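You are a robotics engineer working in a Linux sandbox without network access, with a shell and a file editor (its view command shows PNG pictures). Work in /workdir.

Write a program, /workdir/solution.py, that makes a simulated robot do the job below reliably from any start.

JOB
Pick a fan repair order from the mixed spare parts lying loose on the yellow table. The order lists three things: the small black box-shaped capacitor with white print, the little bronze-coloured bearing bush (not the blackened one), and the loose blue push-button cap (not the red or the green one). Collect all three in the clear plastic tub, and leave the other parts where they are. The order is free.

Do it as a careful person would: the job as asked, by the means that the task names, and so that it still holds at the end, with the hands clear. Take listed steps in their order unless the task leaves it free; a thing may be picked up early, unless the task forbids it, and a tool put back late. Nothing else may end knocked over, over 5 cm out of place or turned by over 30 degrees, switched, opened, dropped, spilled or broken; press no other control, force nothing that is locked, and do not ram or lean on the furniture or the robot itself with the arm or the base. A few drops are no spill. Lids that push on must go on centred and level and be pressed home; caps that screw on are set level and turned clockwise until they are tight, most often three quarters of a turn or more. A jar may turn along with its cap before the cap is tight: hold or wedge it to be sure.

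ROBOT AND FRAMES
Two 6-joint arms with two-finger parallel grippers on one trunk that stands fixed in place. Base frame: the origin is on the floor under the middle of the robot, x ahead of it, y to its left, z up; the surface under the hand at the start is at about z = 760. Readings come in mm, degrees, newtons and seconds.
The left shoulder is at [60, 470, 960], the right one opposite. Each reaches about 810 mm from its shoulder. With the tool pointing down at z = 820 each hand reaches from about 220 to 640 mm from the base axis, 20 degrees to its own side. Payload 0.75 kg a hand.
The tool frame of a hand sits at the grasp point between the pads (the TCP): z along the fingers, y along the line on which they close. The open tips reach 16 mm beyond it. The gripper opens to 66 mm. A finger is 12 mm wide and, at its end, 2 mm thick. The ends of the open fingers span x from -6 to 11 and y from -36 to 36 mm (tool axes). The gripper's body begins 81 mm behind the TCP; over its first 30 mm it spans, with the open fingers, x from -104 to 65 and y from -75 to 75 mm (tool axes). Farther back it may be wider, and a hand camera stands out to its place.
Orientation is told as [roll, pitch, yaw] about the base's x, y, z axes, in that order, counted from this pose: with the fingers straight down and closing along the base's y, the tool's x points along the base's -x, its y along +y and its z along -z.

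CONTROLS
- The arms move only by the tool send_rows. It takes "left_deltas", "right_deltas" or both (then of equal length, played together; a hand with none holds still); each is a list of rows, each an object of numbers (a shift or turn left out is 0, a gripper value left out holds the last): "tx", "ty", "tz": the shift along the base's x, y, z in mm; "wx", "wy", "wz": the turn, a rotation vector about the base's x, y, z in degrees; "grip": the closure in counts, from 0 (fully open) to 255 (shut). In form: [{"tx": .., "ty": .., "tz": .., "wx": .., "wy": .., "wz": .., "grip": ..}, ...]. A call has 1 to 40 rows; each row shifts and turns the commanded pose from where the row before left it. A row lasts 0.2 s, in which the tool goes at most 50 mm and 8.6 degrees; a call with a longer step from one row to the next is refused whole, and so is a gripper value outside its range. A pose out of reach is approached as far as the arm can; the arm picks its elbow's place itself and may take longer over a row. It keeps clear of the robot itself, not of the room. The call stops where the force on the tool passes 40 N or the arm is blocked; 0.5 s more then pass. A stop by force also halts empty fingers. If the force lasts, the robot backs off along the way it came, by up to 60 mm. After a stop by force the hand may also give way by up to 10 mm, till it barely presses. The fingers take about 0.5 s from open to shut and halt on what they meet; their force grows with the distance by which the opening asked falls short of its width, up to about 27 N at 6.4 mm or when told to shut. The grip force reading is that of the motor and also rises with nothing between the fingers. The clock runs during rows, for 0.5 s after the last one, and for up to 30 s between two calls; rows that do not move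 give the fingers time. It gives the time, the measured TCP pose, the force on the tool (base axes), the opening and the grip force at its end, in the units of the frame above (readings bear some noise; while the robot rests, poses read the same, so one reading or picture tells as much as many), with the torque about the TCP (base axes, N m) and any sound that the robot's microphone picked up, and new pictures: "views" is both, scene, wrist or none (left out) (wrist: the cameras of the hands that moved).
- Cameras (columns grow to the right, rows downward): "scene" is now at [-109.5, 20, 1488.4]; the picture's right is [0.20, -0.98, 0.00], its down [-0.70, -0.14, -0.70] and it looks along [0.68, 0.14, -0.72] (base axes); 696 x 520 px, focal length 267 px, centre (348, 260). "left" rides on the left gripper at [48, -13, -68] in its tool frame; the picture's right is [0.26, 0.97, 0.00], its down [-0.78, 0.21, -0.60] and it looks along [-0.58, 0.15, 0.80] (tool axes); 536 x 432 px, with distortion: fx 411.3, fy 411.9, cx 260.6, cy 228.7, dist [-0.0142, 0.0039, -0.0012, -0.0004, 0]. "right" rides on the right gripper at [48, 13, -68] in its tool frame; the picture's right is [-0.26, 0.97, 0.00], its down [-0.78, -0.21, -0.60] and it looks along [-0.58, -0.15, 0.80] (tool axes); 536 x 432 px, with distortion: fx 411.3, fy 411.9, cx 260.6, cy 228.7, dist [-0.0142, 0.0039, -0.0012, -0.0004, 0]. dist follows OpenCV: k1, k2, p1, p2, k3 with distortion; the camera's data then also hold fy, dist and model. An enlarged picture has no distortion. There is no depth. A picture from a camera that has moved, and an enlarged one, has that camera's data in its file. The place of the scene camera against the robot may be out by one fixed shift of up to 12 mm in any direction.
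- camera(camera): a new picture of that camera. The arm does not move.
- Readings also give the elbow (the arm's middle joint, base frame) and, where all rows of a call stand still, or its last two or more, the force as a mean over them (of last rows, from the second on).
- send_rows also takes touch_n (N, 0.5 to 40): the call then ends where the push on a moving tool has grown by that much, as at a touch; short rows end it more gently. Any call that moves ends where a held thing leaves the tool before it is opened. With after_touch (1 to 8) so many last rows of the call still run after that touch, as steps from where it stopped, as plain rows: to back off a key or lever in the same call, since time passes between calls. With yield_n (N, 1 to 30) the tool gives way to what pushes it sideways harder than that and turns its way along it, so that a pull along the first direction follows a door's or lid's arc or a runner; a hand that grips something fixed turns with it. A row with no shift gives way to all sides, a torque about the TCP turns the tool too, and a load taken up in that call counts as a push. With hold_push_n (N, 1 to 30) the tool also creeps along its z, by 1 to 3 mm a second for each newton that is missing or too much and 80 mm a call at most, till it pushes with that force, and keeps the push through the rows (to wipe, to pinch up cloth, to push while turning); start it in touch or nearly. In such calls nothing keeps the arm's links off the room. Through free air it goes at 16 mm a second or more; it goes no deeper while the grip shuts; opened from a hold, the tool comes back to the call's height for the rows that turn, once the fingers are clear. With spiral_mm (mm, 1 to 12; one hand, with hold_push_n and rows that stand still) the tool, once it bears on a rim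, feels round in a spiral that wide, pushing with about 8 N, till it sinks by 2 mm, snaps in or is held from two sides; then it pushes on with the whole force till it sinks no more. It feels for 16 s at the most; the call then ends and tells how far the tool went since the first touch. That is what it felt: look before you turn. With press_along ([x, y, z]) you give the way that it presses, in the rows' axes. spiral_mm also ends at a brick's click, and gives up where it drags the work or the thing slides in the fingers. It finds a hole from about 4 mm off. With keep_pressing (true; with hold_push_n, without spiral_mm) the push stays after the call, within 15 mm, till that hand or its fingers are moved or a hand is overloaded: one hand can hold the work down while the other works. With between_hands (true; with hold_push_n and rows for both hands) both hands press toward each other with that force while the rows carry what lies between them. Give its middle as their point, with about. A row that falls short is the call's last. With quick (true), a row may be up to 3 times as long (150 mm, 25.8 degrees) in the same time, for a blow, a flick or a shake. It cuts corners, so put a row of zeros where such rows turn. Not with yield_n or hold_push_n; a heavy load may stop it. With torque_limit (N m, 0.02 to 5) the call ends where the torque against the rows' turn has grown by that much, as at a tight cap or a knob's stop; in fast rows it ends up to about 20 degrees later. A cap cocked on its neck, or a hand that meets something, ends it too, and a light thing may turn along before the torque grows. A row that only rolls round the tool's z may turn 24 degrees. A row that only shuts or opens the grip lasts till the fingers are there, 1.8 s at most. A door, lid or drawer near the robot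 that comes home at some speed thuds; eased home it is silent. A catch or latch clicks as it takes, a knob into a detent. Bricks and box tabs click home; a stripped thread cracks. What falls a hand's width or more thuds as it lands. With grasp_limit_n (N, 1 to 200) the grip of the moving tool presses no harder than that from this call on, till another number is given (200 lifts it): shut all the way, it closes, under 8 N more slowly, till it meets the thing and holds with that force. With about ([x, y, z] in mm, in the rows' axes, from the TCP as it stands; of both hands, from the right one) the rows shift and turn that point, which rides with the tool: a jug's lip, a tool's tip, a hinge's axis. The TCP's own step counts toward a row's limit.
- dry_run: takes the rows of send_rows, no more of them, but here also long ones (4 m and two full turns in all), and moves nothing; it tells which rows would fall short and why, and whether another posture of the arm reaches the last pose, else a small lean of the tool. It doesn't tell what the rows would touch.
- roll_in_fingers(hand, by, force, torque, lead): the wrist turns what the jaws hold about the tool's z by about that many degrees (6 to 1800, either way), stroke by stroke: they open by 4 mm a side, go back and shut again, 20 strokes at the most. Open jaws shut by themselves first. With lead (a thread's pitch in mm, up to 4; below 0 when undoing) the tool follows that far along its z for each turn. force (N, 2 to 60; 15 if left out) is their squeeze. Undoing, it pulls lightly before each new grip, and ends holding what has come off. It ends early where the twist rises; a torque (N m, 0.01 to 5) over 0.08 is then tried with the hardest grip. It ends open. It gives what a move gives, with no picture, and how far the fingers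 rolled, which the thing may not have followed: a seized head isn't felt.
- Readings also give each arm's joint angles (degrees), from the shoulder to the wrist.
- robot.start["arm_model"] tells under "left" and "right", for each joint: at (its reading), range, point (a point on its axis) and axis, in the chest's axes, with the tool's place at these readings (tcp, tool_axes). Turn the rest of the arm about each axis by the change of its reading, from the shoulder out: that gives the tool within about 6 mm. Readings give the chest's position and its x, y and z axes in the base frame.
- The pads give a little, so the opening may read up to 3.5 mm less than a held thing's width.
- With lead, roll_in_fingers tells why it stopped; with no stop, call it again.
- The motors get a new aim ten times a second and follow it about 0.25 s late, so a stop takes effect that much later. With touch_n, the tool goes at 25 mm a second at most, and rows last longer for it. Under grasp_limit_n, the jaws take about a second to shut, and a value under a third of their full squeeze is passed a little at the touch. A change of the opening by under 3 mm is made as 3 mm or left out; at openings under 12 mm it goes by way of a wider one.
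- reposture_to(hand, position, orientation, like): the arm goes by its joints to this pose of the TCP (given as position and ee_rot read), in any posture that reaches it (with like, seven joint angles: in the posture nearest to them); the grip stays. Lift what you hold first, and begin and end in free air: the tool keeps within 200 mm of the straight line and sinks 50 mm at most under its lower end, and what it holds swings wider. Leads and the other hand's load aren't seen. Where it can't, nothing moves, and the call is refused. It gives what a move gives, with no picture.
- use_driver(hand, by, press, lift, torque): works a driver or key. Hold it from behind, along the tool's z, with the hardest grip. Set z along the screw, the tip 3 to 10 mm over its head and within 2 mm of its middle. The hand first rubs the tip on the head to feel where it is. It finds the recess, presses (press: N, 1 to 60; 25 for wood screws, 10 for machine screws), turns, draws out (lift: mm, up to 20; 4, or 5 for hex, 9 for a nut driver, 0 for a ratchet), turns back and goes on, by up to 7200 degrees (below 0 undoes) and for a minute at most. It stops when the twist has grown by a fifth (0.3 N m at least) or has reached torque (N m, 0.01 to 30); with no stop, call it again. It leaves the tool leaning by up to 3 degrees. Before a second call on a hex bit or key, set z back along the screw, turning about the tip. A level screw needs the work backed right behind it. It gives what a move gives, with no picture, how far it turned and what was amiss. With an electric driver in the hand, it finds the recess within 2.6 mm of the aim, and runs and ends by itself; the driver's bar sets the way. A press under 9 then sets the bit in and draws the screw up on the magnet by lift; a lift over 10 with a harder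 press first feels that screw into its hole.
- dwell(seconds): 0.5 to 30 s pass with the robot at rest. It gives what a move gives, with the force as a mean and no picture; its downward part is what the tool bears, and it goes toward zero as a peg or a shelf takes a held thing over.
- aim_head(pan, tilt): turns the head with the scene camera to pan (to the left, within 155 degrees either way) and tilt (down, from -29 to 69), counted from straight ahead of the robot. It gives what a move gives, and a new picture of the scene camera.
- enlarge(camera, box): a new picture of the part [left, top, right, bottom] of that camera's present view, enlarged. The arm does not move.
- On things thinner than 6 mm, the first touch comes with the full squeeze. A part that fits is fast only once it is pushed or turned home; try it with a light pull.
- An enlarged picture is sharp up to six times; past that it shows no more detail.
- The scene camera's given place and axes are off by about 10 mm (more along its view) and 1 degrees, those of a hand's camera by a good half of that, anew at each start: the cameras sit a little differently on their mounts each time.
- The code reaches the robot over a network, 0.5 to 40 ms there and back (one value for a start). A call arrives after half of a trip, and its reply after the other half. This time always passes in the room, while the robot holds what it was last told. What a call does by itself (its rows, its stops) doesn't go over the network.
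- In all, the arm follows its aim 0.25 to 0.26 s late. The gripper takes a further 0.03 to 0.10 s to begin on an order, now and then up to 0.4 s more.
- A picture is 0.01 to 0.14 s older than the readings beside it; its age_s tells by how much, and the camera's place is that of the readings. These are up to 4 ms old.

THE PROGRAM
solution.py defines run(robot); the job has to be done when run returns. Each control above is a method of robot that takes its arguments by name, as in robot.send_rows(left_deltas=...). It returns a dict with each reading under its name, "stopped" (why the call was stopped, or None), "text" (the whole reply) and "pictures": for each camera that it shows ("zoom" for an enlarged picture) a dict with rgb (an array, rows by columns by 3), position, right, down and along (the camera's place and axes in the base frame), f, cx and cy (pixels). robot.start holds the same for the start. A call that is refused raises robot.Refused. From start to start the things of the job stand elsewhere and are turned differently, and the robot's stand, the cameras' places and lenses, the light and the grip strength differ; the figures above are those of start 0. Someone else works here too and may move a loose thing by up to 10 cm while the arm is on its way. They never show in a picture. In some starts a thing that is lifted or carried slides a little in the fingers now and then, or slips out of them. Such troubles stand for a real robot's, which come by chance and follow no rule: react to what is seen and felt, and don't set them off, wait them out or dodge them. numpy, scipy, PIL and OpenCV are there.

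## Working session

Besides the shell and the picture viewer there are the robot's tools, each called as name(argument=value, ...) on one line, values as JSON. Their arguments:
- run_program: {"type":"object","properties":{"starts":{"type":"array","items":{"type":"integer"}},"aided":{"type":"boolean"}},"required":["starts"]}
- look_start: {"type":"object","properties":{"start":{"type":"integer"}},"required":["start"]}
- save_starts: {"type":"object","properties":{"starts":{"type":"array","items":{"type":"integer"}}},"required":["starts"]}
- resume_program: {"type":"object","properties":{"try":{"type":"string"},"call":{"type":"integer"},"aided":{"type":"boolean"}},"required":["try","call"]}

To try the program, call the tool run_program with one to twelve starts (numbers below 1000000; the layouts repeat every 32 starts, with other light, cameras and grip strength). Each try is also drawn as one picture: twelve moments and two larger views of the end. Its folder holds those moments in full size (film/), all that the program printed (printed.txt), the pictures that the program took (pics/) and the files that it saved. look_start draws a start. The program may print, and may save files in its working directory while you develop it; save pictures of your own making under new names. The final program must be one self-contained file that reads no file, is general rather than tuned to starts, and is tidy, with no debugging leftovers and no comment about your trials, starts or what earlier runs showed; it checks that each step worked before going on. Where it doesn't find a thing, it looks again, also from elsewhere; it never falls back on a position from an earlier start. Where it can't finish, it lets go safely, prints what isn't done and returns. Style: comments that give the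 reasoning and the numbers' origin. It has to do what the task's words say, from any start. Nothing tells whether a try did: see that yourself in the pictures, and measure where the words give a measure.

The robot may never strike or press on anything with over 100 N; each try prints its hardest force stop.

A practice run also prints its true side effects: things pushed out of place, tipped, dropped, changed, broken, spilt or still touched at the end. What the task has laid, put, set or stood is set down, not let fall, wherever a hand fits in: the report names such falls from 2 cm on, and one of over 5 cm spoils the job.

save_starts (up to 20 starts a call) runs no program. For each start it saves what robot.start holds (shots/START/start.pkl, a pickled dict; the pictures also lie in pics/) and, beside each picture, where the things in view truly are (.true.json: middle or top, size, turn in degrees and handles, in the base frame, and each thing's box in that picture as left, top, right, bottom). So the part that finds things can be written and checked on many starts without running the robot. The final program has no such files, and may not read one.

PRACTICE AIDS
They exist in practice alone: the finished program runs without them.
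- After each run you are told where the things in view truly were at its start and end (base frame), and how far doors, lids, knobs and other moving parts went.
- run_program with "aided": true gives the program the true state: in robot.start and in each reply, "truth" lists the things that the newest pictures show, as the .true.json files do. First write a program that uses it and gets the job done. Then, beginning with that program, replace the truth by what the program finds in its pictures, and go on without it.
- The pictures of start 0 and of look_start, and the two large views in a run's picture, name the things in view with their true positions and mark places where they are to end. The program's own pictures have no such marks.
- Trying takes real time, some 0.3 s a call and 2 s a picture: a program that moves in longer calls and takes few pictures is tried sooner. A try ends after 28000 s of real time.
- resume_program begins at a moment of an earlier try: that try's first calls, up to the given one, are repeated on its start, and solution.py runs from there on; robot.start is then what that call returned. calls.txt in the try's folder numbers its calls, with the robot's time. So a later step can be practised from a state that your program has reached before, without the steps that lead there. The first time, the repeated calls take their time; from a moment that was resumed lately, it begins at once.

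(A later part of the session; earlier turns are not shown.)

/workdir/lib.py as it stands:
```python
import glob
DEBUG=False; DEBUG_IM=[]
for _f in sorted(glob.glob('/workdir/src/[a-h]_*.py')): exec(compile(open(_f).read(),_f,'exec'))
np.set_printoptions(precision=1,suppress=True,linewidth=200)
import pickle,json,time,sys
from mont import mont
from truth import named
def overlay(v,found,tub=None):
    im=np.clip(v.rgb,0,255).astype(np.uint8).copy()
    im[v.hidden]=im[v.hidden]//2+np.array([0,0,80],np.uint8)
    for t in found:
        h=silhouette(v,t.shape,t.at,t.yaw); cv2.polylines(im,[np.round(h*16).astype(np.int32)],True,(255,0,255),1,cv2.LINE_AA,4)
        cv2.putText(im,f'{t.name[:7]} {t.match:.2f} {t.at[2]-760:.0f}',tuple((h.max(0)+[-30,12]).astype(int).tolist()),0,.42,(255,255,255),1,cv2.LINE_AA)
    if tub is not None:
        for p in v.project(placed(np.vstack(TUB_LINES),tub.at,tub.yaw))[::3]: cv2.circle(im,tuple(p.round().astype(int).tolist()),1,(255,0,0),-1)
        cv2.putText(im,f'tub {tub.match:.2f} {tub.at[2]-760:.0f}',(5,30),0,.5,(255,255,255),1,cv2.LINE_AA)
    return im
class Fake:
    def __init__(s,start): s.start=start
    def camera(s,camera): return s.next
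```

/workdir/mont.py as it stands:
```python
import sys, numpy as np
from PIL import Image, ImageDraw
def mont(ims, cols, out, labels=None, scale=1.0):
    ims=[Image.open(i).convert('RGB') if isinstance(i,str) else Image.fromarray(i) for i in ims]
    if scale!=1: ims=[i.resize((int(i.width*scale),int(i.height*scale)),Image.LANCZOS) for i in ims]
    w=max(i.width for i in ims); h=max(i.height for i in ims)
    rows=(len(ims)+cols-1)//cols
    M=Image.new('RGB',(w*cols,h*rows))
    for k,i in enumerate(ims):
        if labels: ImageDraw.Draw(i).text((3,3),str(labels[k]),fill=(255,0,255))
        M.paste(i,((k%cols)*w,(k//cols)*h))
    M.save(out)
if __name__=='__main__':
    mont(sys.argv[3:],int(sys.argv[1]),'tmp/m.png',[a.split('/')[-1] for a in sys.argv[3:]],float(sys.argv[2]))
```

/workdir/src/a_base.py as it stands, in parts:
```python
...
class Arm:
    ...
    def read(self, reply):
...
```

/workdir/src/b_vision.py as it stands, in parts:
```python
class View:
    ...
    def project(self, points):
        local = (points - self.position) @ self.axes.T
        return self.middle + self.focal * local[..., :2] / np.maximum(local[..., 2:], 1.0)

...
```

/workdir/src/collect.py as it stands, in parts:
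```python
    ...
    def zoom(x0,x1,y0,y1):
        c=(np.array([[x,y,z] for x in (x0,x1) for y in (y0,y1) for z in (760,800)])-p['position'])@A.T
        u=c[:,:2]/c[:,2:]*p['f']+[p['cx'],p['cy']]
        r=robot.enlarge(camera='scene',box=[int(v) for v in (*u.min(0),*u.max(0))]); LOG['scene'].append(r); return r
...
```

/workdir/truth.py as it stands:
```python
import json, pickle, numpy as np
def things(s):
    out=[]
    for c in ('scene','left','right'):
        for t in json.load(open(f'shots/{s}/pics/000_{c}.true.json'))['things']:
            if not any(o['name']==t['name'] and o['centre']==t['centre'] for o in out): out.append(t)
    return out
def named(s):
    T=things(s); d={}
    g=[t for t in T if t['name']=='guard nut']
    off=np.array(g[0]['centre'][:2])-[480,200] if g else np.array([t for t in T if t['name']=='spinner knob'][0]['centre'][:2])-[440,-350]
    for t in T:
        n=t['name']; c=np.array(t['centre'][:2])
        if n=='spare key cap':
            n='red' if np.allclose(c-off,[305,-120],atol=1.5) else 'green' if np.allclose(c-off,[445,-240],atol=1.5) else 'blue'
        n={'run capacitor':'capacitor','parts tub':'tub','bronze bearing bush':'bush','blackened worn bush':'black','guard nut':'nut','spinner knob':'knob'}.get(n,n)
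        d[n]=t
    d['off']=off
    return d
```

View /workdir/runs/007_start0/film.png

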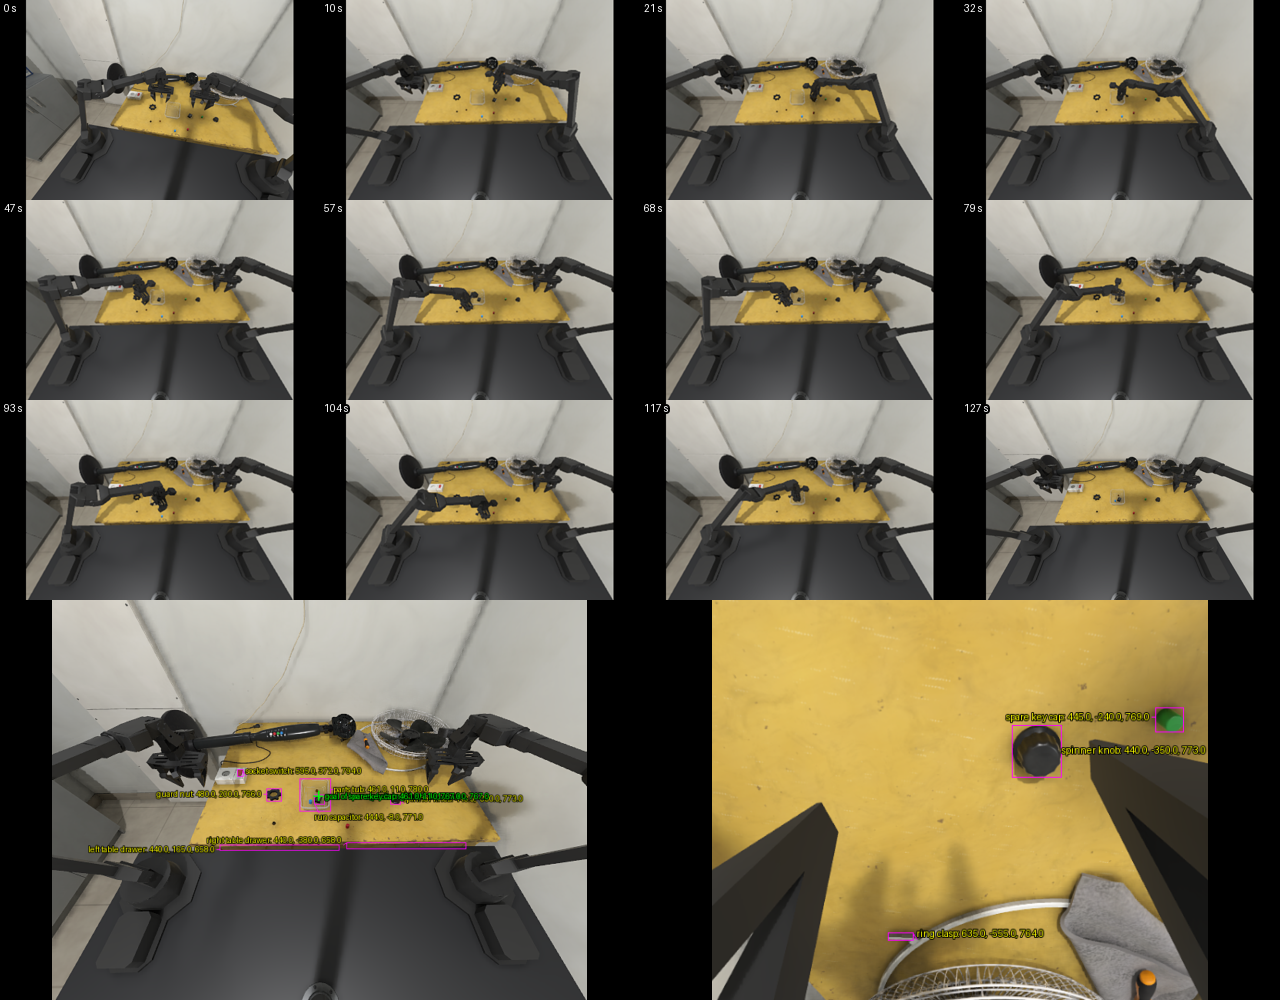

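run_program(starts=[1,2,3,4,5,6,7,9])

```text
start 1: the program ran to its end; ended at 380 s after 448 calls; force stops 3, the hardest at 40 N; side effects: none; picture: runs/008_start1/film.png
truly, at the start (base frame, mm): run capacitor middle [413.0, -80.0, 767.0], turned -68.0 degrees; parts tub middle [547.0, 12.0, 780.0], turned 5.0 degrees; spare key cap middle [322.0, 9.0, 769.0], turned 125.0 degrees; blackened worn bush middle [375.0, 280.0, 765.0], turned -90.0 degrees; spare key cap middle [355.0, -20.0, 769.0], turned -90.0 degrees; spare key cap middle [495.0, -140.0, 769.0], turned -90.0 degrees; guard nut middle [530.0, 300.0, 766.0], turned -90.0 degrees; spinner knob middle [490.0, -250.0, 773.0], turned -90.0 degrees; left table drawer middle [490.0, 265.0, 658.0], slid to 0.0 (shut 0.0, open 340.0); right table drawer middle [490.0, -280.0, 658.0], slid to 0.0 (shut 0.0, open 340.0)
truly, at the end (base frame, mm): run capacitor middle [405.0, -89.0, 767.0], turned -65.0 degrees; parts tub middle [547.0, 12.0, 780.0], turned 5.0 degrees; bronze bearing bush middle [322.0, 155.0, 765.0], turned -20.0 degrees; spare key cap middle [322.0, 9.0, 769.0], turned 125.0 degrees; spare key cap middle [355.0, -20.0, 769.0], turned -90.0 degrees; spare key cap middle [495.0, -140.0, 769.0], turned -90.0 degrees; spinner knob middle [490.0, -250.0, 773.0], turned -90.0 degrees; right table drawer middle [490.0, -280.0, 658.0], slid to 0.0 (shut 0.0, open 340.0); blackened worn bush middle [375.0, 280.0, 765.0], turned -90.0 degrees; guard nut middle [530.0, 300.0, 766.0], turned -90.0 degrees; socket switch middle [645.0, 472.0, 794.0], turned to -12.0 degrees (shut -12.0, open 12.0); left table drawer middle [490.0, 265.0, 658.0], slid to 0.0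 (shut 0.0, open 340.0); microfibre towel middle [843.0, -177.0, 773.0], its own corners [[876.0, -192.0, 763.0], [652.0, -229.0, 764.0], [874.0, -108.0, 790.0], [1029.0, -146.0, 774.0]], 56% lying open
truly, parts that move: left table drawer slides from 0 (shut) to 340 (open) mm: 0 at the start, 0 to 0 on the way, 0 at the end; right table drawer slides from 0 (shut) to 340 (open) mm: 0 at the start, 0 to 0 on the way, 0 at the end; socket switch turns from -12 (shut) to 12 (open) degrees: -12 at the start, -12 to -12 on the way, -12 at the end; ring clasp turns from 0 (shut) to 70 (open) degrees: 50 at the start, 50 to 50 on the way, 50 at the end
Looking again: the fingers stopped above the table beside the capacitor
Looking again: the fingers stopped above the table beside the capacitor
Looking again: the fingers stopped above the table beside the capacitor
Looking again: the fingers stopped above the table beside the capacitor
Looking again: the fingers stopped above the table beside the capacitor
Looking again: the fingers stopped above the table beside the capacitor
Looking again: stopped in row 1 (right hand): the force on the tool passed its limit at 40 N (the readings are from after the stop); the commanded pose is now the measured one
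Looking again: stopped in row 1 (right hand): the force on the tool passed its limit at 40 N (the readings are from after the stop); the commanded pose is now the measured one
Looking again: the fingers stopped above the table beside the capacitor
Looking again: the fingers stopped above the table beside the capacitor
Looking again: stopped in row 1 (right hand): the force on the tool passed its limit at 40 N (the readings are from after the stop); the commanded pose is now the measured one
Looking again: the fingers stopped above the table beside the capacitor
Looking again: the fingers stopped above the table beside the capacitor
Looking again: the fingers stopped above the table beside the capacitor
Not done: ['capacitor', 'bronze bush', 'blue cap']

start 2: the program ran to its end; ended at 158 s after 183 calls; force stops 0; side effects: none; picture: runs/008_start2/film.png
truly, at the start (base frame, mm): run capacitor middle [437.0, -218.0, 767.0], turned -99.0 degrees; parts tub middle [564.0, -8.0, 780.0], turned 40.0 degrees; bronze bearing bush middle [510.0, 146.0, 765.0], turned -72.0 degrees; spare key cap middle [388.0, 159.0, 769.0], turned 107.0 degrees; spare key cap middle [405.0, -70.0, 769.0], turned -90.0 degrees; blackened worn bush middle [425.0, 230.0, 765.0], turned -90.0 degrees; spare key cap middle [545.0, -190.0, 769.0], turned -90.0 degrees; guard nut middle [580.0, 250.0, 766.0], turned -90.0 degrees; spinner knob middle [540.0, -300.0, 773.0], turned -90.0 degrees; left table drawer middle [540.0, 215.0, 658.0], slid to 0.0 (shut 0.0, open 340.0); right table drawer middle [540.0, -330.0, 658.0], slid to 0.0 (shut 0.0, open 340.0)
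truly, at the end (base frame, mm): run capacitor middle [555.0, -25.0, 771.0], turned -47.0 degrees; parts tub middle [571.0, 4.0, 780.0], turned 42.0 degrees; bronze bearing bush middle [559.0, 25.0, 769.0], turned -79.0 degrees; spare key cap middle [551.0, 46.0, 771.0], turned 20.0 degrees; blackened worn bush middle [425.0, 230.0, 765.0], turned -90.0 degrees; spinner knob middle [540.0, -300.0, 773.0], turned -90.0 degrees; guard nut middle [580.0, 250.0, 766.0], turned -90.0 degrees; right table drawer middle [540.0, -330.0, 658.0], slid to 0.0 (shut 0.0, open 340.0); socket switch middle [695.0, 422.0, 794.0], turned to -12.0 degrees (shut -12.0, open 12.0); left table drawer middle [540.0, 215.0, 658.0], slid to 0.0 (shut 0.0, open 340.0)
truly, parts that move: left table drawer slides from 0 (shut) to 340 (open) mm: 0 at the start, 0 to 0 on the way, 0 at the end; right table drawer slides from 0 (shut) to 340 (open) mm: 0 at the start, 0 to 0 on the way, 0 at the end; socket switch turns from -12 (shut) to 12 (open) degrees: -12 at the start, -12 to -12 on the way, -12 at the end; tilt knob turns from -180 (shut) to 90 (open) degrees: -0 at the start, -0 to -0 on the way, -0 at the end; high speed button slides from 0 (shut) to 7 (open) mm: -0 at the start, -0 to -0 on the way, -0 at the end; medium speed button slides from 0 (shut) to 7 (open) mm: -0 at the start, -0 to -0 on the way, -0 at the end; low speed button slides from 0 (shut) to 7 (open) mm: -0 at the start, -0 to -0 on the way, -0 at the end; off button slides from 0 (shut) to 7 (open) mm: -0 at the start, -0 to -0 on the way, -0 at the end
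Looking again: the bronze bush is not where it was
Looking again: cannot see capacitor
Looking again: cannot see capacitor
Looking again: cannot see capacitor
Looking again: cannot see capacitor
Looking again: cannot see capacitor
Looking again: cannot see capacitor
Looking again: cannot see capacitor
Looking again: cannot see capacitor
Looking again: cannot see capacitor
Looking again: cannot see capacitor
Not done: ['capacitor']

start 3: the program ran to its end; ended at 221 s after 230 calls; force stops 0; side effects: none; picture: runs/008_start3/film.png
truly, at the start (base frame, mm): run capacitor middle [305.0, -164.0, 767.0], turned 156.0 degrees; parts tub middle [416.0, -161.0, 780.0], turned 177.0 degrees; bronze bearing bush middle [354.0, 175.0, 765.0], turned -167.0 degrees; spare key cap middle [312.0, -21.0, 769.0], turned -157.0 degrees; blackened worn bush middle [275.0, 130.0, 765.0], turned -90.0 degrees; guard nut middle [430.0, 150.0, 766.0], turned -90.0 degrees; spare key cap middle [255.0, -170.0, 769.0], turned -90.0 degrees; spare key cap middle [395.0, -290.0, 769.0], turned -90.0 degrees; spinner knob middle [390.0, -400.0, 773.0], turned -90.0 degrees
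truly, at the end (base frame, mm): run capacitor middle [437.0, -103.0, 771.0], turned 111.0 degrees; parts tub middle [444.0, -91.0, 780.0], turned 177.0 degrees; bronze bearing bush middle [416.0, -132.0, 771.0], turned -59.0 degrees; spinner knob middle [390.0, -400.0, 773.0], turned -90.0 degrees; spare key cap middle [395.0, -290.0, 769.0], turned -90.0 degrees; socket switch middle [544.0, 322.0, 794.0], turned to -12.0 degrees (shut -12.0, open 12.0); spare key cap middle [255.0, -170.0, 769.0], turned -90.0 degrees; guard nut middle [430.0, 150.0, 766.0], turned -90.0 degrees; blackened worn bush middle [275.0, 130.0, 765.0], turned -90.0 degrees; ring clasp middle [585.0, -605.0, 764.0], turned to 50.0 degrees (shut 0.0, open 70.0)
truly, parts that move: socket switch turns from -12 (shut) to 12 (open) degrees: -12 at the start, -12 to -12 on the way, -12 at the end; ring clasp turns from 0 (shut) to 70 (open) degrees: 50 at the start, 50 to 50 on the way, 50 at the end; tilt knob turns from -180 (shut) to 90 (open) degrees: -0 at the start, -0 to -0 on the way, -0 at the end; fan motor turns from -15 (shut) to 23 (open) degrees: 20.2 at the start, 20.2 to 20.2 on the way, 20.2 at the end; high speed button slides from 0 (shut) to 7 (open) mm: -0 at the start, -0 to -0 on the way, -0 at the end
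Looking again: the fingers stopped above the table beside the capacitor
Looking again: the tub has been moved
Looking again: cannot see capacitor, blue cap
Looking again: cannot see capacitor, blue cap
Looking again: cannot see capacitor, bronze bush, blue cap
Looking again: cannot see capacitor, blue cap
Looking again: cannot see capacitor, bronze bush, blue cap
Looking again: cannot see capacitor, bronze bush, blue cap
Looking again: cannot see capacitor, bronze bush, blue cap
Looking again: cannot see capacitor, blue cap
Not done: ['capacitor', 'blue cap']

start 4: the program ran to its end; ended at 234 s after 154 calls; force stops 0; side effects: none; picture: runs/008_start4/film.png
truly, at the start (base frame, mm): run capacitor middle [263.0, -404.0, 767.0], turned -152.0 degrees; parts tub middle [482.0, -40.0, 780.0], turned -11.0 degrees; bronze bearing bush middle [287.0, 81.0, 765.0], turned 64.0 degrees; spare key cap middle [358.0, 31.0, 769.0], turned -53.0 degrees; blackened worn bush middle [325.0, 80.0, 765.0], turned -90.0 degrees; guard nut middle [480.0, 100.0, 766.0], turned -90.0 degrees; spare key cap middle [445.0, -340.0, 769.0], turned -90.0 degrees; spare key cap middle [305.0, -220.0, 769.0], turned -90.0 degrees; spinner knob middle [440.0, -450.0, 773.0], turned -90.0 degrees; left table drawer middle [440.0, 65.0, 658.0], slid to 0.0 (shut 0.0, open 340.0); socket switch middle [595.0, 272.0, 794.0], turned to -12.0 degrees (shut -12.0, open 12.0)
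truly, at the end (base frame, mm): run capacitor middle [263.0, -404.0, 767.0], turned -152.0 degrees; parts tub middle [482.0, -40.0, 780.0], turned -11.0 degrees; bronze bearing bush middle [287.0, 81.0, 765.0], turned 64.0 degrees; spare key cap middle [358.0, 31.0, 769.0], turned -53.0 degrees; spinner knob middle [440.0, -450.0, 773.0], turned -90.0 degrees; spare key cap middle [445.0, -340.0, 769.0], turned -90.0 degrees; spare key cap middle [305.0, -220.0, 769.0], turned -90.0 degrees; right table drawer middle [440.0, -480.0, 658.0], slid to 0.0 (shut 0.0, open 340.0); socket switch middle [595.0, 272.0, 794.0], turned to -12.0 degrees (shut -12.0, open 12.0); blackened worn bush middle [325.0, 80.0, 765.0], turned -90.0 degrees; guard nut middle [480.0, 100.0, 766.0], turned -90.0 degrees
truly, parts that move: left table drawer slides from 0 (shut) to 340 (open) mm: 0 at the start, 0 to 0 on the way, 0 at the end; socket switch turns from -12 (shut) to 12 (open) degrees: -12 at the start, -12 to -12 on the way, -12 at the end; right table drawer slides from 0 (shut) to 340 (open) mm: 0 at the start, 0 to 0 on the way, 0 at the end
Looking again: the capacitor is not where it was
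Looking again: the capacitor is not where it was
Looking again: the capacitor is not where it was
Looking again: the capacitor is not where it was
Looking again: the capacitor is not where it was
Looking again: the capacitor is not where it was
Looking again: the capacitor is not where it was
Looking again: the capacitor is not where it was
Looking again: the capacitor is not where it was
Looking again: the capacitor is not where it was
Looking again: the capacitor is not where it was
Looking again: the capacitor is not where it was
Looking again: the capacitor is not where it was
Looking again: the capacitor is not where it was
Not done: ['capacitor', 'bronze bush', 'blue cap']

start 5: the program ran to its end; ended at 125 s after 137 calls; force stops 0; side effects: none; picture: runs/008_start5/film.png
truly, at the start (base frame, mm): run capacitor middle [421.0, -247.0, 767.0], turned -80.0 degrees; parts tub middle [437.0, -82.0, 780.0], turned -169.0 degrees; bronze bearing bush middle [345.0, 95.0, 765.0], turned -80.0 degrees; spare key cap middle [341.0, 11.0, 769.0], turned 83.0 degrees; blackened worn bush middle [275.0, 130.0, 765.0], turned -90.0 degrees; spare key cap middle [395.0, -290.0, 769.0], turned -90.0 degrees; guard nut middle [430.0, 150.0, 766.0], turned -90.0 degrees; spare key cap middle [255.0, -170.0, 769.0], turned -90.0 degrees; spinner knob middle [390.0, -400.0, 773.0], turned -90.0 degrees; socket switch middle [545.0, 322.0, 794.0], turned to -12.0 degrees (shut -12.0, open 12.0)
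truly, at the end (base frame, mm): run capacitor middle [444.0, -93.0, 771.0], turned -42.0 degrees; parts tub middle [435.0, -83.0, 780.0], turned -168.0 degrees; bronze bearing bush middle [417.0, -43.0, 769.0], turned -110.0 degrees; spare key cap middle [401.0, -64.0, 773.0], turned 1.0 degrees; spinner knob middle [390.0, -400.0, 773.0], turned -90.0 degrees; spare key cap middle [395.0, -290.0, 769.0], turned -90.0 degrees; socket switch middle [545.0, 322.0, 794.0], turned to -12.0 degrees (shut -12.0, open 12.0); spare key cap middle [255.0, -170.0, 769.0], turned -90.0 degrees; guard nut middle [430.0, 150.0, 766.0], turned -90.0 degrees; blackened worn bush middle [275.0, 130.0, 765.0], turned -90.0 degrees; ring clasp middle [585.0, -605.0, 764.0], turned to 50.0 degrees (shut 0.0, open 70.0)
truly, parts that move: socket switch turns from -12 (shut) to 12 (open) degrees: -12 at the start, -12 to -12 on the way, -12 at the end; ring clasp turns from 0 (shut) to 70 (open) degrees: 50 at the start, 50 to 50 on the way, 50 at the end; motor shaft turns from 0 (shut) to 360 (open) degrees: 0 at the start, 0 to 0 on the way, 0 at the end; tilt knob turns from -180 (shut) to 90 (open) degrees: -0 at the start, -0 to -0 on the way, -0 at the end; fan motor turns from -15 (shut) to 23 (open) degrees: 20.2 at the start, 20.2 to 20.2 on the way, 20.2 at the end; high speed button slides from 0 (shut) to 7 (open) mm: -0 at the start, -0 to -0 on the way, -0 at the end; medium speed button slides from 0 (shut) to 7 (open) mm: -0 at the start, -0 to -0 on the way, -0 at the end
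Looking again: the tub is not where it was
All three parts are in the tub.

start 6: the program ran to its end; ended at 332 s after 364 calls; force stops 6, the hardest at 49 N; side effects: none; picture: runs/008_start6/film.png
truly, at the start (base frame, mm): run capacitor middle [328.0, -176.0, 767.0], turned -18.0 degrees; parts tub middle [479.0, -168.0, 780.0], turned 152.0 degrees; bronze bearing bush middle [352.0, 119.0, 765.0], turned -5.0 degrees; spare key cap middle [386.0, -30.0, 769.0], turned -162.0 degrees; blackened worn bush middle [325.0, 80.0, 765.0], turned -90.0 degrees; spare key cap middle [305.0, -220.0, 769.0], turned -90.0 degrees; guard nut middle [480.0, 100.0, 766.0], turned -90.0 degrees; spare key cap middle [445.0, -340.0, 769.0], turned -90.0 degrees; left table drawer middle [440.0, 65.0, 658.0], slid to 0.0 (shut 0.0, open 340.0)
truly, at the end (base frame, mm): run capacitor middle [473.0, -176.0, 771.0], turned -81.0 degrees; parts tub middle [481.0, -167.0, 780.0], turned 152.0 degrees; bronze bearing bush middle [456.0, -211.0, 769.0], turned -25.0 degrees; spare key cap middle [492.0, -140.0, 773.0], turned -179.0 degrees; spinner knob middle [440.0, -450.0, 773.0], turned -90.0 degrees; spare key cap middle [445.0, -340.0, 769.0], turned -90.0 degrees; spare key cap middle [305.0, -220.0, 769.0], turned -90.0 degrees; socket switch middle [595.0, 272.0, 794.0], turned to -12.0 degrees (shut -12.0, open 12.0); right table drawer middle [440.0, -480.0, 658.0], slid to 0.0 (shut 0.0, open 340.0); blackened worn bush middle [325.0, 80.0, 765.0], turned -90.0 degrees; guard nut middle [480.0, 100.0, 766.0], turned -90.0 degrees
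truly, parts that move: left table drawer slides from 0 (shut) to 340 (open) mm: 0 at the start, 0 to 0 on the way, 0 at the end; socket switch turns from -12 (shut) to 12 (open) degrees: -12 at the start, -12 to -12 on the way, -12 at the end; right table drawer slides from 0 (shut) to 340 (open) mm: 0 at the start, 0 to 0 on the way, 0 at the end; tilt knob turns from -180 (shut) to 90 (open) degrees: -0 at the start, -0 to -0 on the way, -0 at the end
Looking again: stopped in row 1 (right hand): the force on the tool passed its limit at 41 N (the readings are from after the stop); the commanded pose is now the measured one
Looking again: stopped in row 1 (right hand): the force on the tool passed its limit at 40 N (the readings are from after the stop); the commanded pose is now the measured one
Looking again: stopped in row 1 (right hand): the force on the tool passed its limit at 40 N (the readings are from after the stop); the commanded pose is now the measured one
Looking again: stopped in row 1 (right hand): the force on the tool passed its limit at 49 N (the readings are from after the stop); the commanded pose is now the measured one
Looking again: the tub has been moved
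Looking again: the fingers stopped above the table beside the capacitor
Looking again: stopped in row 1 (right hand): the force on the tool passed its limit at 40 N (the readings are from after the stop); the commanded pose is now the measured one
Looking again: stopped in row 1 (right hand): the force on the tool passed its limit at 46 N (the readings are from after the stop); the commanded pose is now the measured one
Looking again: cannot see capacitor
Looking again: cannot see capacitor
Looking again: cannot see capacitor
Not done: ['capacitor']

start 7: the program ran to its end; ended at 308 s after 287 calls; force stops 0; side effects: none; picture: runs/008_start7/film.png
truly, at the start (base frame, mm): run capacitor middle [380.0, -204.0, 767.0], turned 50.0 degrees; parts tub middle [486.0, -35.0, 780.0], turned 1.0 degrees; bronze bearing bush middle [400.0, 196.0, 765.0], turned 78.0 degrees; spare key cap middle [311.0, 35.0, 769.0], turned -129.0 degrees; spare key cap middle [445.0, -140.0, 769.0], turned -90.0 degrees; spare key cap middle [305.0, -20.0, 769.0], turned -90.0 degrees; spinner knob middle [440.0, -250.0, 773.0], turned -90.0 degrees; blackened worn bush middle [325.0, 280.0, 765.0], turned -90.0 degrees; guard nut middle [480.0, 300.0, 766.0], turned -90.0 degrees; right table drawer middle [440.0, -280.0, 658.0], slid to 0.0 (shut 0.0, open 340.0); left table drawer middle [440.0, 265.0, 658.0], slid to 0.0 (shut 0.0, open 340.0)
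truly, at the end (base frame, mm): run capacitor middle [492.0, -57.0, 771.0], turned 144.0 degrees; parts tub middle [486.0, -35.0, 780.0], turned 1.0 degrees; bronze bearing bush middle [477.0, 4.0, 769.0], turned 44.0 degrees; spare key cap middle [466.0, -23.0, 773.0], turned -169.0 degrees; blackened worn bush middle [325.0, 280.0, 765.0], turned -90.0 degrees; guard nut middle [480.0, 300.0, 766.0], turned -90.0 degrees; spinner knob middle [440.0, -250.0, 773.0], turned -90.0 degrees; socket switch middle [595.0, 472.0, 794.0], turned to -12.0 degrees (shut -12.0, open 12.0); spare key cap middle [445.0, -140.0, 769.0], turned -90.0 degrees; right table drawer middle [440.0, -280.0, 658.0], slid to 0.0 (shut 0.0, open 340.0); left table drawer middle [440.0, 265.0, 658.0], slid to 0.0 (shut 0.0, open 340.0); ring clasp middle [635.0, -455.0, 764.0], turned to 50.0 degrees (shut 0.0, open 70.0); spare key cap middle [305.0, -20.0, 769.0], turned -90.0 degrees
truly, parts that move: right table drawer slides from 0 (shut) to 340 (open) mm: 0 at the start, 0 to 0 on the way, 0 at the end; left table drawer slides from 0 (shut) to 340 (open) mm: 0 at the start, 0 to 0 on the way, 0 at the end; socket switch turns from -12 (shut) to 12 (open) degrees: -12 at the start, -12 to -12 on the way, -12 at the end; ring clasp turns from 0 (shut) to 70 (open) degrees: 50 at the start, 50 to 50 on the way, 50 at the end; motor shaft turns from 0 (shut) to 360 (open) degrees: 0 at the start, 0 to 0 on the way, 0 at the end; tilt knob turns from -180 (shut) to 90 (open) degrees: -0 at the start, -0 to -0 on the way, -0 at the end
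Looking again: the tub has been moved
Looking again: the tub has been moved
Looking again: the tub has been moved
Looking again: the tub has been moved
Looking again: the tub has been moved
Looking again: the tub has been moved
Looking again: the tub has been moved
Looking again: the tub has been moved
Looking again: the tub has been moved
All three parts are in the tub.

start 9: the program ran to its end; ended at 354 s after 370 calls; force stops 1, the hardest at 42 N; side effects: none; picture: runs/008_start9/film.png
truly, at the start (base frame, mm): run capacitor middle [523.0, -162.0, 767.0], turned -91.0 degrees; parts tub middle [574.0, 29.0, 780.0], turned -44.0 degrees; bronze bearing bush middle [447.0, -23.0, 765.0], turned -61.0 degrees; spare key cap middle [390.0, -34.0, 769.0], turned 15.0 degrees; blackened worn bush middle [425.0, 180.0, 765.0], turned -90.0 degrees; spare key cap middle [405.0, -120.0, 769.0], turned -90.0 degrees; guard nut middle [580.0, 200.0, 766.0], turned -90.0 degrees; spare key cap middle [545.0, -240.0, 769.0], turned -90.0 degrees; spinner knob middle [540.0, -350.0, 773.0], turned -90.0 degrees; left table drawer middle [540.0, 165.0, 658.0], slid to 0.0 (shut 0.0, open 340.0)
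truly, at the end (base frame, mm): parts tub middle [561.0, 45.0, 780.0], turned -42.0 degrees; spare key cap middle [390.0, -34.0, 769.0], turned 15.0 degrees; spare key cap middle [405.0, -120.0, 769.0], turned -90.0 degrees; blackened worn bush middle [425.0, 180.0, 765.0], turned -90.0 degrees; left table drawer middle [540.0, 165.0, 658.0], slid to 0.0 (shut 0.0, open 340.0); spare key cap middle [545.0, -240.0, 769.0], turned -90.0 degrees; spinner knob middle [540.0, -350.0, 773.0], turned -90.0 degrees; right table drawer middle [540.0, -380.0, 658.0], slid to 0.0 (shut 0.0, open 340.0)
truly, parts that move: left table drawer slides from 0 (shut) to 340 (open) mm: 0 at the start, 0 to 0 on the way, 0 at the end; socket switch turns from -12 (shut) to 12 (open) degrees: -12 at the start, -12 to -12 on the way, -12 at the end; right table drawer slides from 0 (shut) to 340 (open) mm: 0 at the start, 0 to 0 on the way, 0 at the end; tilt knob turns from -180 (shut) to 90 (open) degrees: -0 at the start, -0 to -0 on the way, -0 at the end
Looking again: stopped in row 1 (right hand): the force on the tool passed its limit at 42 N (the readings are from after the stop); the commanded pose is now the measured one
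Looking again: the tub is not where it was
Looking again: the tub is not where it was
Looking again: the tub is not where it was
Looking again: the tub is not where it was
Looking again: the blue cap is not where it was
Looking again: the blue cap is not where it was
Looking again: the blue cap is not where it was
Looking again: the blue cap is not where it was
Looking again: the blue cap is not where it was
Looking again: the blue cap is not where it was
Not done: ['blue cap']
```

```bash
cd /workdir && cat > ov.py <<'E'
import sys,glob
from mont import mont
# ov.py run_start cols scale n n n  (or run_start:n)
d=sys.argv[1]; F=[]
for a in sys.argv[4:]:
    dd,a=a.split(':') if ':' in a else (d,a)
    lo,hi=(a.split('-')*2)[:2]
    for n in range(int(lo),int(hi)+1): F+=glob.glob(f'runs/{dd}/o{n:03d}_*.jpg')
mont(F,int(sys.argv[2]),'tmp/m.png',[f[5:] for f in F],float(sys.argv[3]))
E
sed -n 12,48p runs/008_start1/log.txt | cut -c1-170; echo; grep -n -B14 "TROUBLE stopped" runs/008_start6/log.txt | head -34 | cut -c1-170; python3 ov.py 008_start1 4 .75 4 5 7 008_start6:4 008_start6:5 008_start4:4 008_start4:5 008_start4:7
```

```text
  plan left c40 at [554.9  48.5 760. ] yaw -40 lean 20 open 44 room 6.7
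  plan right c73 at [549.7   8.1 760. ] yaw 44 lean 40 open 44 room 0.3
  plan left c27 at [414.3 -62.  760. ] yaw -70 lean 25 open 61 room 25.0
  plan right c1 at [414.3 -62.  760. ] yaw 20 lean 0 open 55 room 26.6
 r go [390.8 -70.6 890. ] 20.2 0 -> [390.6 -72.3 889.6] err [-0.2 -1.7 -0.4] w66.0 sq0.0 F [-12.7 -15.9  -2.1]
 r go [397.8 -68.  850. ] -> [395.1 -67.2 847.1] err [-2.7  0.9 -2.9] w66.0 sq0.1 F [-0.2  1.4  5.6]
  calib right [ 42.2  15.5 -63.4] 0.89
   #4 ['capacit [409.5 -76.1 754. ] y112 m0.95']
  plan right c1 at [414.3 -62.  760. ] yaw 22 lean 0 open 55 room 26.4
      . [395.7 -67.1 846.4] w54.9 F [1.3 2.5 6. ] lead [-0.4 -0.5  0.1  0.1 -0.2 -0.4]
 r open_to 55.0 -> [395.7 -67.1 846.4] err  w54.9 sq0.1 F [1.3 2.5 6. ]
 r go [409.5 -76.1 815. ] 21.5 0 -> [407.4 -74.4 813. ] err [-2.1  1.8 -2. ] w54.9 sq0.0 F [1.4 2.2 5.2]
  calib right [ 42.1  15.3 -63.2] 0.98
   #5 ['capacit [412.2 -77.9 750.6] y110 m0.90']
   #6 ['red cap [361.3  -0.2 761. ] y0 m0.92', 'blue ca [326.3  29.2 762.8] y0 m0.94', 'bronze  [327.2 176.3 761.5] y0 m0.92', 'capacit [414.6 -62.7 760.9] y109 m0.94', '
   tub [559.  36. 760.] y4 m0.38 
 r go [412.2 -77.9 774.6] -> [410.6 -78.5 772.1] err [-1.6 -0.7 -2.4] w54.9 sq0.1 F [-1.6 -1.3  4.7]
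   #7 ['capacit [416.  -79.7 749.8] y110 m0.86']
      . [415.4 -79.7 769.6] w54.9 F [-0.4  0.5  4.2] lead [-0.2 -0.6 -0.   0.1 -0.1 -0.3]
 r nudge [416.  -79.7 773.8] -> [415.4 -79.7 769.6] err [-0.5 -0.  -4.3] w54.9 sq0.1 F [-0.4  0.5  4.2]
   #8 ['capacit [415.1 -79.3 751.2] y110 m0.87']
      . [415.5 -78.7 763. ] w54.6 F [-4.7 -6.3 10.8] lead [ 0.2  0.3 -0.1 -0.1 -0.3  0.3]
      . [415.6 -78.6 762.9] w54.6 F [-1.1 -3.8 15.6] lead [ 0.2  0.7 -0.  -0.1 -0.6  0.3]
      . [415.9 -78.3 762.8] w54.2 F [-1.9 -2.9 19.3] lead [ 0.2  1.1 -0.1 -0.1 -0.6  0.8]
      . [415.8 -78.2 762.8] w54.2 F [ -9.8 -12.8  22.1] lead [ 0.1  1.5 -0.1 -0.1 -0.6  0.8]
 r nudge [415.1 -79.3 759.2] -> [415.8 -78.2 762.8] err [0.6 1.1 3.6] w54.2 sq0.0 F [ -9.8 -12.8  22.1]
      . [415.9 -78.2 762.8] w54.2 F [-10.5 -13.6  23.8] lead [ 0.1  1.7 -0.  -0.1 -0.8  0.9]
      . [415.9 -78.1 762.6] w53.9 F [-10.4 -14.1  26.1] lead [ 0.1  1.9 -0.  -0.1 -1.   0.9]
      . [416.  -78.1 762.7] w54.2 F [-9.  -9.9 19.8] lead [ 0.1  1.   0.  -0.1 -1.   1. ]
 r touch_down 737.2 -> [416.  -78.1 762.7] err  w54.2 sq0.1 F [-9.  -9.9 19.8]
!! TROUBLE the fingers stopped above the table beside the capacitor
== back_off
 r jump [409.7 -86.2 798.4] 21.5 0.0 -> [405.1 -90.9 778.4] err [ -4.5  -4.7 -20. ] w54.9 sq0.2 F [14.6 16.9 -3.1]
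== stand_clear
 r go [ 382.6 -183.6  930. ] -> [ 382.2 -183.7  928.8] err [-0.3 -0.1 -1.2] w54.9 sq0.1 F [12.3 11.8 -1.5]
 r go [ 330. -400.  990.] 0 0 -> [ 330.  -398.8  990.7] err [0.  1.2 0.7] w54.9 sq0.1 F [12.4  4.5  1.9]
 r jump [ 330. -400.  990.] -> [ 329.4 -399.8  988.8] err [-0.6  0.2 -1.2] w54.9 sq0.0 F [ 2.  -0.2  6.5]

31-      . [ 329.8 -171.7  768. ] w54.9 F [-0.1 -0.9  1.7] lead [ 0.1 -0.5 -0.   0.2  0.3 -0.1]
32- r nudge [ 329.8 -171.5  770.4] -> [ 329.8 -171.7  768. ] err [-0.  -0.2 -2.5] w54.9 sq0.0 F [-0.1 -0.9  1.7]
33-   #8 ['capacit [ 333.7 -173.4  748.7] y162 m0.87']
34-      . [ 333.  -173.   767.9] w54.9 F [-0.1  1.   4.1] lead [-0.2 -0.4 -0.1 -0.  -0.2 -0. ]
35-      . [ 333.1 -173.   767.8] w54.9 F [-4.  -4.3  4.5] lead [-0.3 -0.5 -0.  -0.  -0.3 -0.1]
36- r nudge [ 333.7 -173.4  772.7] -> [ 333.1 -173.   767.8] err [-0.7  0.4 -4.9] w54.9 sq0.0 F [-4.  -4.3  4.5]
37-   #9 ['capacit [ 333.1 -173.   749.8] y161 m0.87']
38-      . [ 334.6 -172.9  761.7] w55.3 F [-1.3  0.  15.9] lead [-0.1  0.5 -0.1 -0.1 -0.3  0.1]
39-      . [ 334.6 -172.8  761.7] w55.1 F [ 0.  -2.1 23.4] lead [ 0.3  1.1 -0.1 -0.1 -0.6  0.1]
40-      . [ 334.6 -172.8  761.7] w55.1 F [ -9.  -13.6  27.2] lead [ 0.4  1.6 -0.1 -0.1 -0.8  0.1]
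41-      . [ 334.8 -172.5  761.6] w55.1 F [ -4.6 -10.   35.6] lead [ 0.5  2.2 -0.1  0.1 -0.9  0.5]
42- r nudge [ 333.1 -173.   757.8] -> [ 334.8 -172.5  761.6] err [1.7 0.5 3.9] w55.1 sq0.3 F [ -4.6 -10.   35.6]
43-      . [ 334.7 -172.5  761.9] w55.5 F [2.4 3.2 5.6] lead [ 0.4  2.5 -0.1  0.4 -1.2  0.4]
44- r touch_down 735.8 -> [ 334.7 -172.5  761.9] err  w55.5 sq1.1 F [2.4 3.2 5.6]
45:!! TROUBLE stopped in row 1 (right hand): the force on the tool passed its limit at 41 N (the readings are from after the stop); the commanded pose is now the measured
--
73-   tub [ 493. -147.  760.] y152 m0.35 
74- r go [ 326.4 -177.9  782.1] -> [ 326.2 -178.1  781. ] err [-0.2 -0.2 -1.1] w54.9 sq0.1 F [1.1 3.3 5.7]
75-   #16 ['blue ca [395.2 -10.8 750.8] y0 m0.71', 'capacit [ 329.8 -170.6  745.1] y162 m0.87']
76-      . [ 329.  -171.5  768.9] w54.9 F [2.9 2.1 4.7] lead [ 0.1 -0.1 -0.  -0.1 -0.3  0.1]
77-      . [ 329.4 -171.   767.9] w54.9 F [2.3 1.3 5.5] lead [ 0.1 -0.2 -0.  -0.1 -0.4  0.2]
78- r nudge [ 329.8 -170.6  769.1] -> [ 329.4 -171.   767.9] err [-0.4 -0.4 -1.2] w54.9 sq0.1 F [2.3 1.3 5.5]
79-   #17 ['capacit [ 334.3 -172.9  748. ] y161 m0.87']
80-      . [ 334.4 -172.8  767.2] w54.9 F [2.4 3.4 3.2] lead [-0.1 -0.3  0.  -0.1 -0.2  0.1]
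81- r nudge [ 334.3 -172.9  772. ] -> [ 334.4 -172.8  767.2] err [ 0.1  0.2 -4.8] w54.9 sq0.0 F [2.4 3.4 3.2]
82-   #18 ['capacit [ 334.7 -172.   747. ] y161 m0.85']
83-      . [ 335.1 -173.   761.9] w55.3 F [-8.9 -8.9 20.8] lead [ 0.1  0.9 -0.1 -0.2 -1.1  0.4]
84-      . [ 335.5 -172.6  761.8] w55.5 F [-11.2 -14.3  35.6] lead [ 0.2  1.9 -0.1 -0.2 -2.   0.8]
85-      . [ 335.3 -172.7  762. ] w55.5 F [3.3 2.  5.5] lead [ 0.3  2.9 -0.  -0.1 -3.   0.9]
86- r nudge [ 334.7 -172.   755. ] -> [ 335.3 -172.7  762. ] err [ 0.6 -0.7  7. ] w55.5 sq2.1 F [3.3 2.  5.5]
87:!! TROUBLE stopped in row 1 (right hand): the force on the tool passed its limit at 40 N (the readings are from after the stop); the commanded pose is now the measured
--
127- r nudge [ 328.6 -175.1  782.1] -> [ 328.1 -175.5  767.7] err [ -0.4  -0.3 -14.4] w54.9 sq0.0 F [-2.5 -3.9  4.5]
128-   #27 ['capacit [ 334.7 -172.2  747.1] y161 m0.84']
```

View /workdir/tmp/m.png

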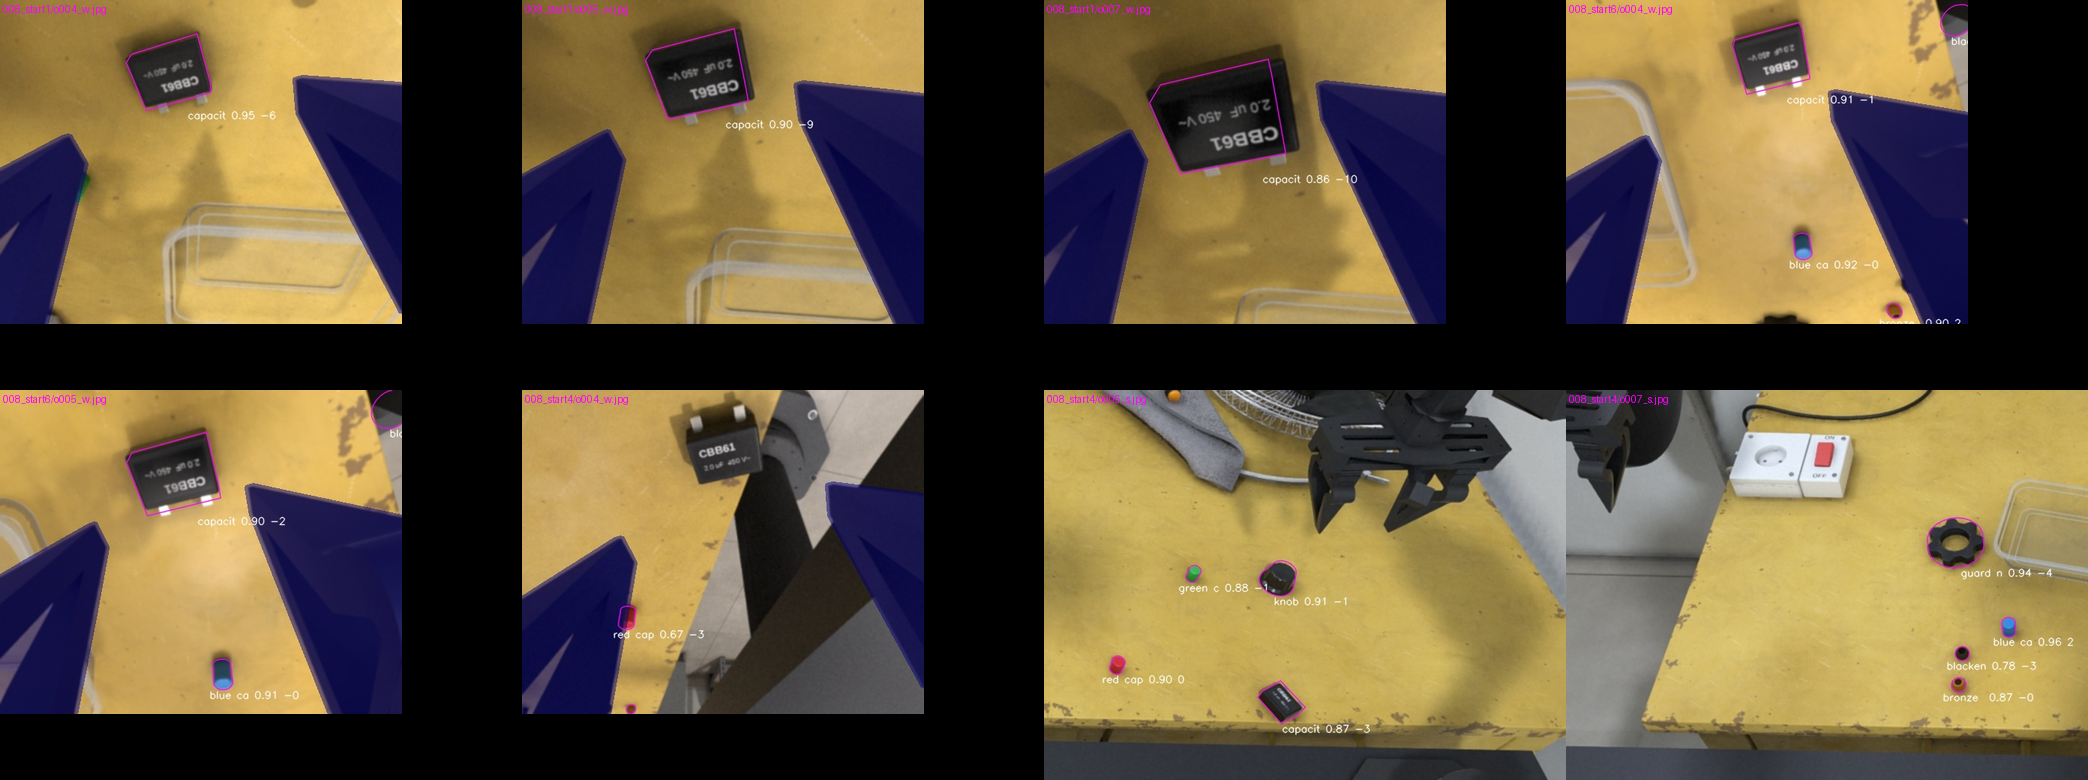

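```bash
cd /workdir && ls runs/008_start2/pics | tail -8; cat runs/008_start2/pics/$(ls runs/008_start2/pics | grep json | tail -1); cat >> lib.py <<'E'
from PIL import Image
def loadpic(f):
    j=json.load(open(f[:-4]+'.json')); j={k:(np.array(v) if isinstance(v,list) else v) for k,v in j.items()}; j['rgb']=np.array(Image.open(f).convert('RGB')); return j
E
cat > t6.py <<'E'
exec(open('lib.py').read())
ims=[]
for d,tub in (('007_start0',(461,11)),('008_start2',(571,4)),('008_start3',(444,-91)),('008_start5',(435,-83)),('008_start6',(481,-167)),('008_start7',(486,-35)),('008_start9',(561,45))):
    F=sorted(glob.glob(f'runs/{d}/pics/*zoom.png'))[-3:]; P=[loadpic(f) for f in F]
    p=min(P,key=lambda p:abs(View(p).project(np.r_[tub,780])[0]-348)); v=View(p); u=v.project(np.r_[tub,780]).astype(int)
    sl=np.s_[u[1]-80:u[1]+80,max(u[0]-105,0):u[0]+105]
    im=cv2.resize(p['rgb'][sl],None,fx=2,fy=2,interpolation=cv2.INTER_CUBIC); ims.append(im.copy())
    for c,col in (('dark',(255,255,255)),('bronze',(255,0,0)),('blue',(0,255,255))):
        mm=cv2.resize(v.masks[c][sl].astype(np.uint8),None,fx=2,fy=2,interpolation=cv2.INTER_NEAREST)
        cv2.drawContours(im,cv2.findContours(mm,cv2.RETR_LIST,cv2.CHAIN_APPROX_NONE)[0],-1,col,1)
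    im[~cv2.resize(v.table[sl].astype(np.uint8),None,fx=2,fy=2,interpolation=cv2.INTER_NEAREST).astype(bool)&(np.indices(im.shape[:2]).sum(0)%6==0)]=(255,0,255)
    ims.append(im)
p=loadpic(sorted(glob.glob('runs/008_start1/pics/*right.png'))[3]); v=View(p); im=p['rgb'].copy(); ims.append(im[:320,50:470].copy()); cv2.drawContours(im,cv2.findContours(v.masks['dark'].astype(np.uint8),cv2.RETR_LIST,cv2.CHAIN_APPROX_NONE)[0],-1,(255,255,255),1); ims.append(im[:320,50:470])
mont(ims,4,'tmp/m.png')
E
python3 t6.py
```

```text
204_zoom.json
204_zoom.png
205_zoom.json
205_zoom.png
206_zoom.json
206_zoom.png
207_zoom.json
207_zoom.png
{"position": [-115.2, 0.1, 1478.1], "right": [0.0009, -1.0, 0.0], "down": [-0.788, -0.0007, -0.6157], "along": [0.6157, 0.0005, -0.788], "f": 1048.7, "cx": 640.9, "cy": 234.4, "age_s": 0.049}
```

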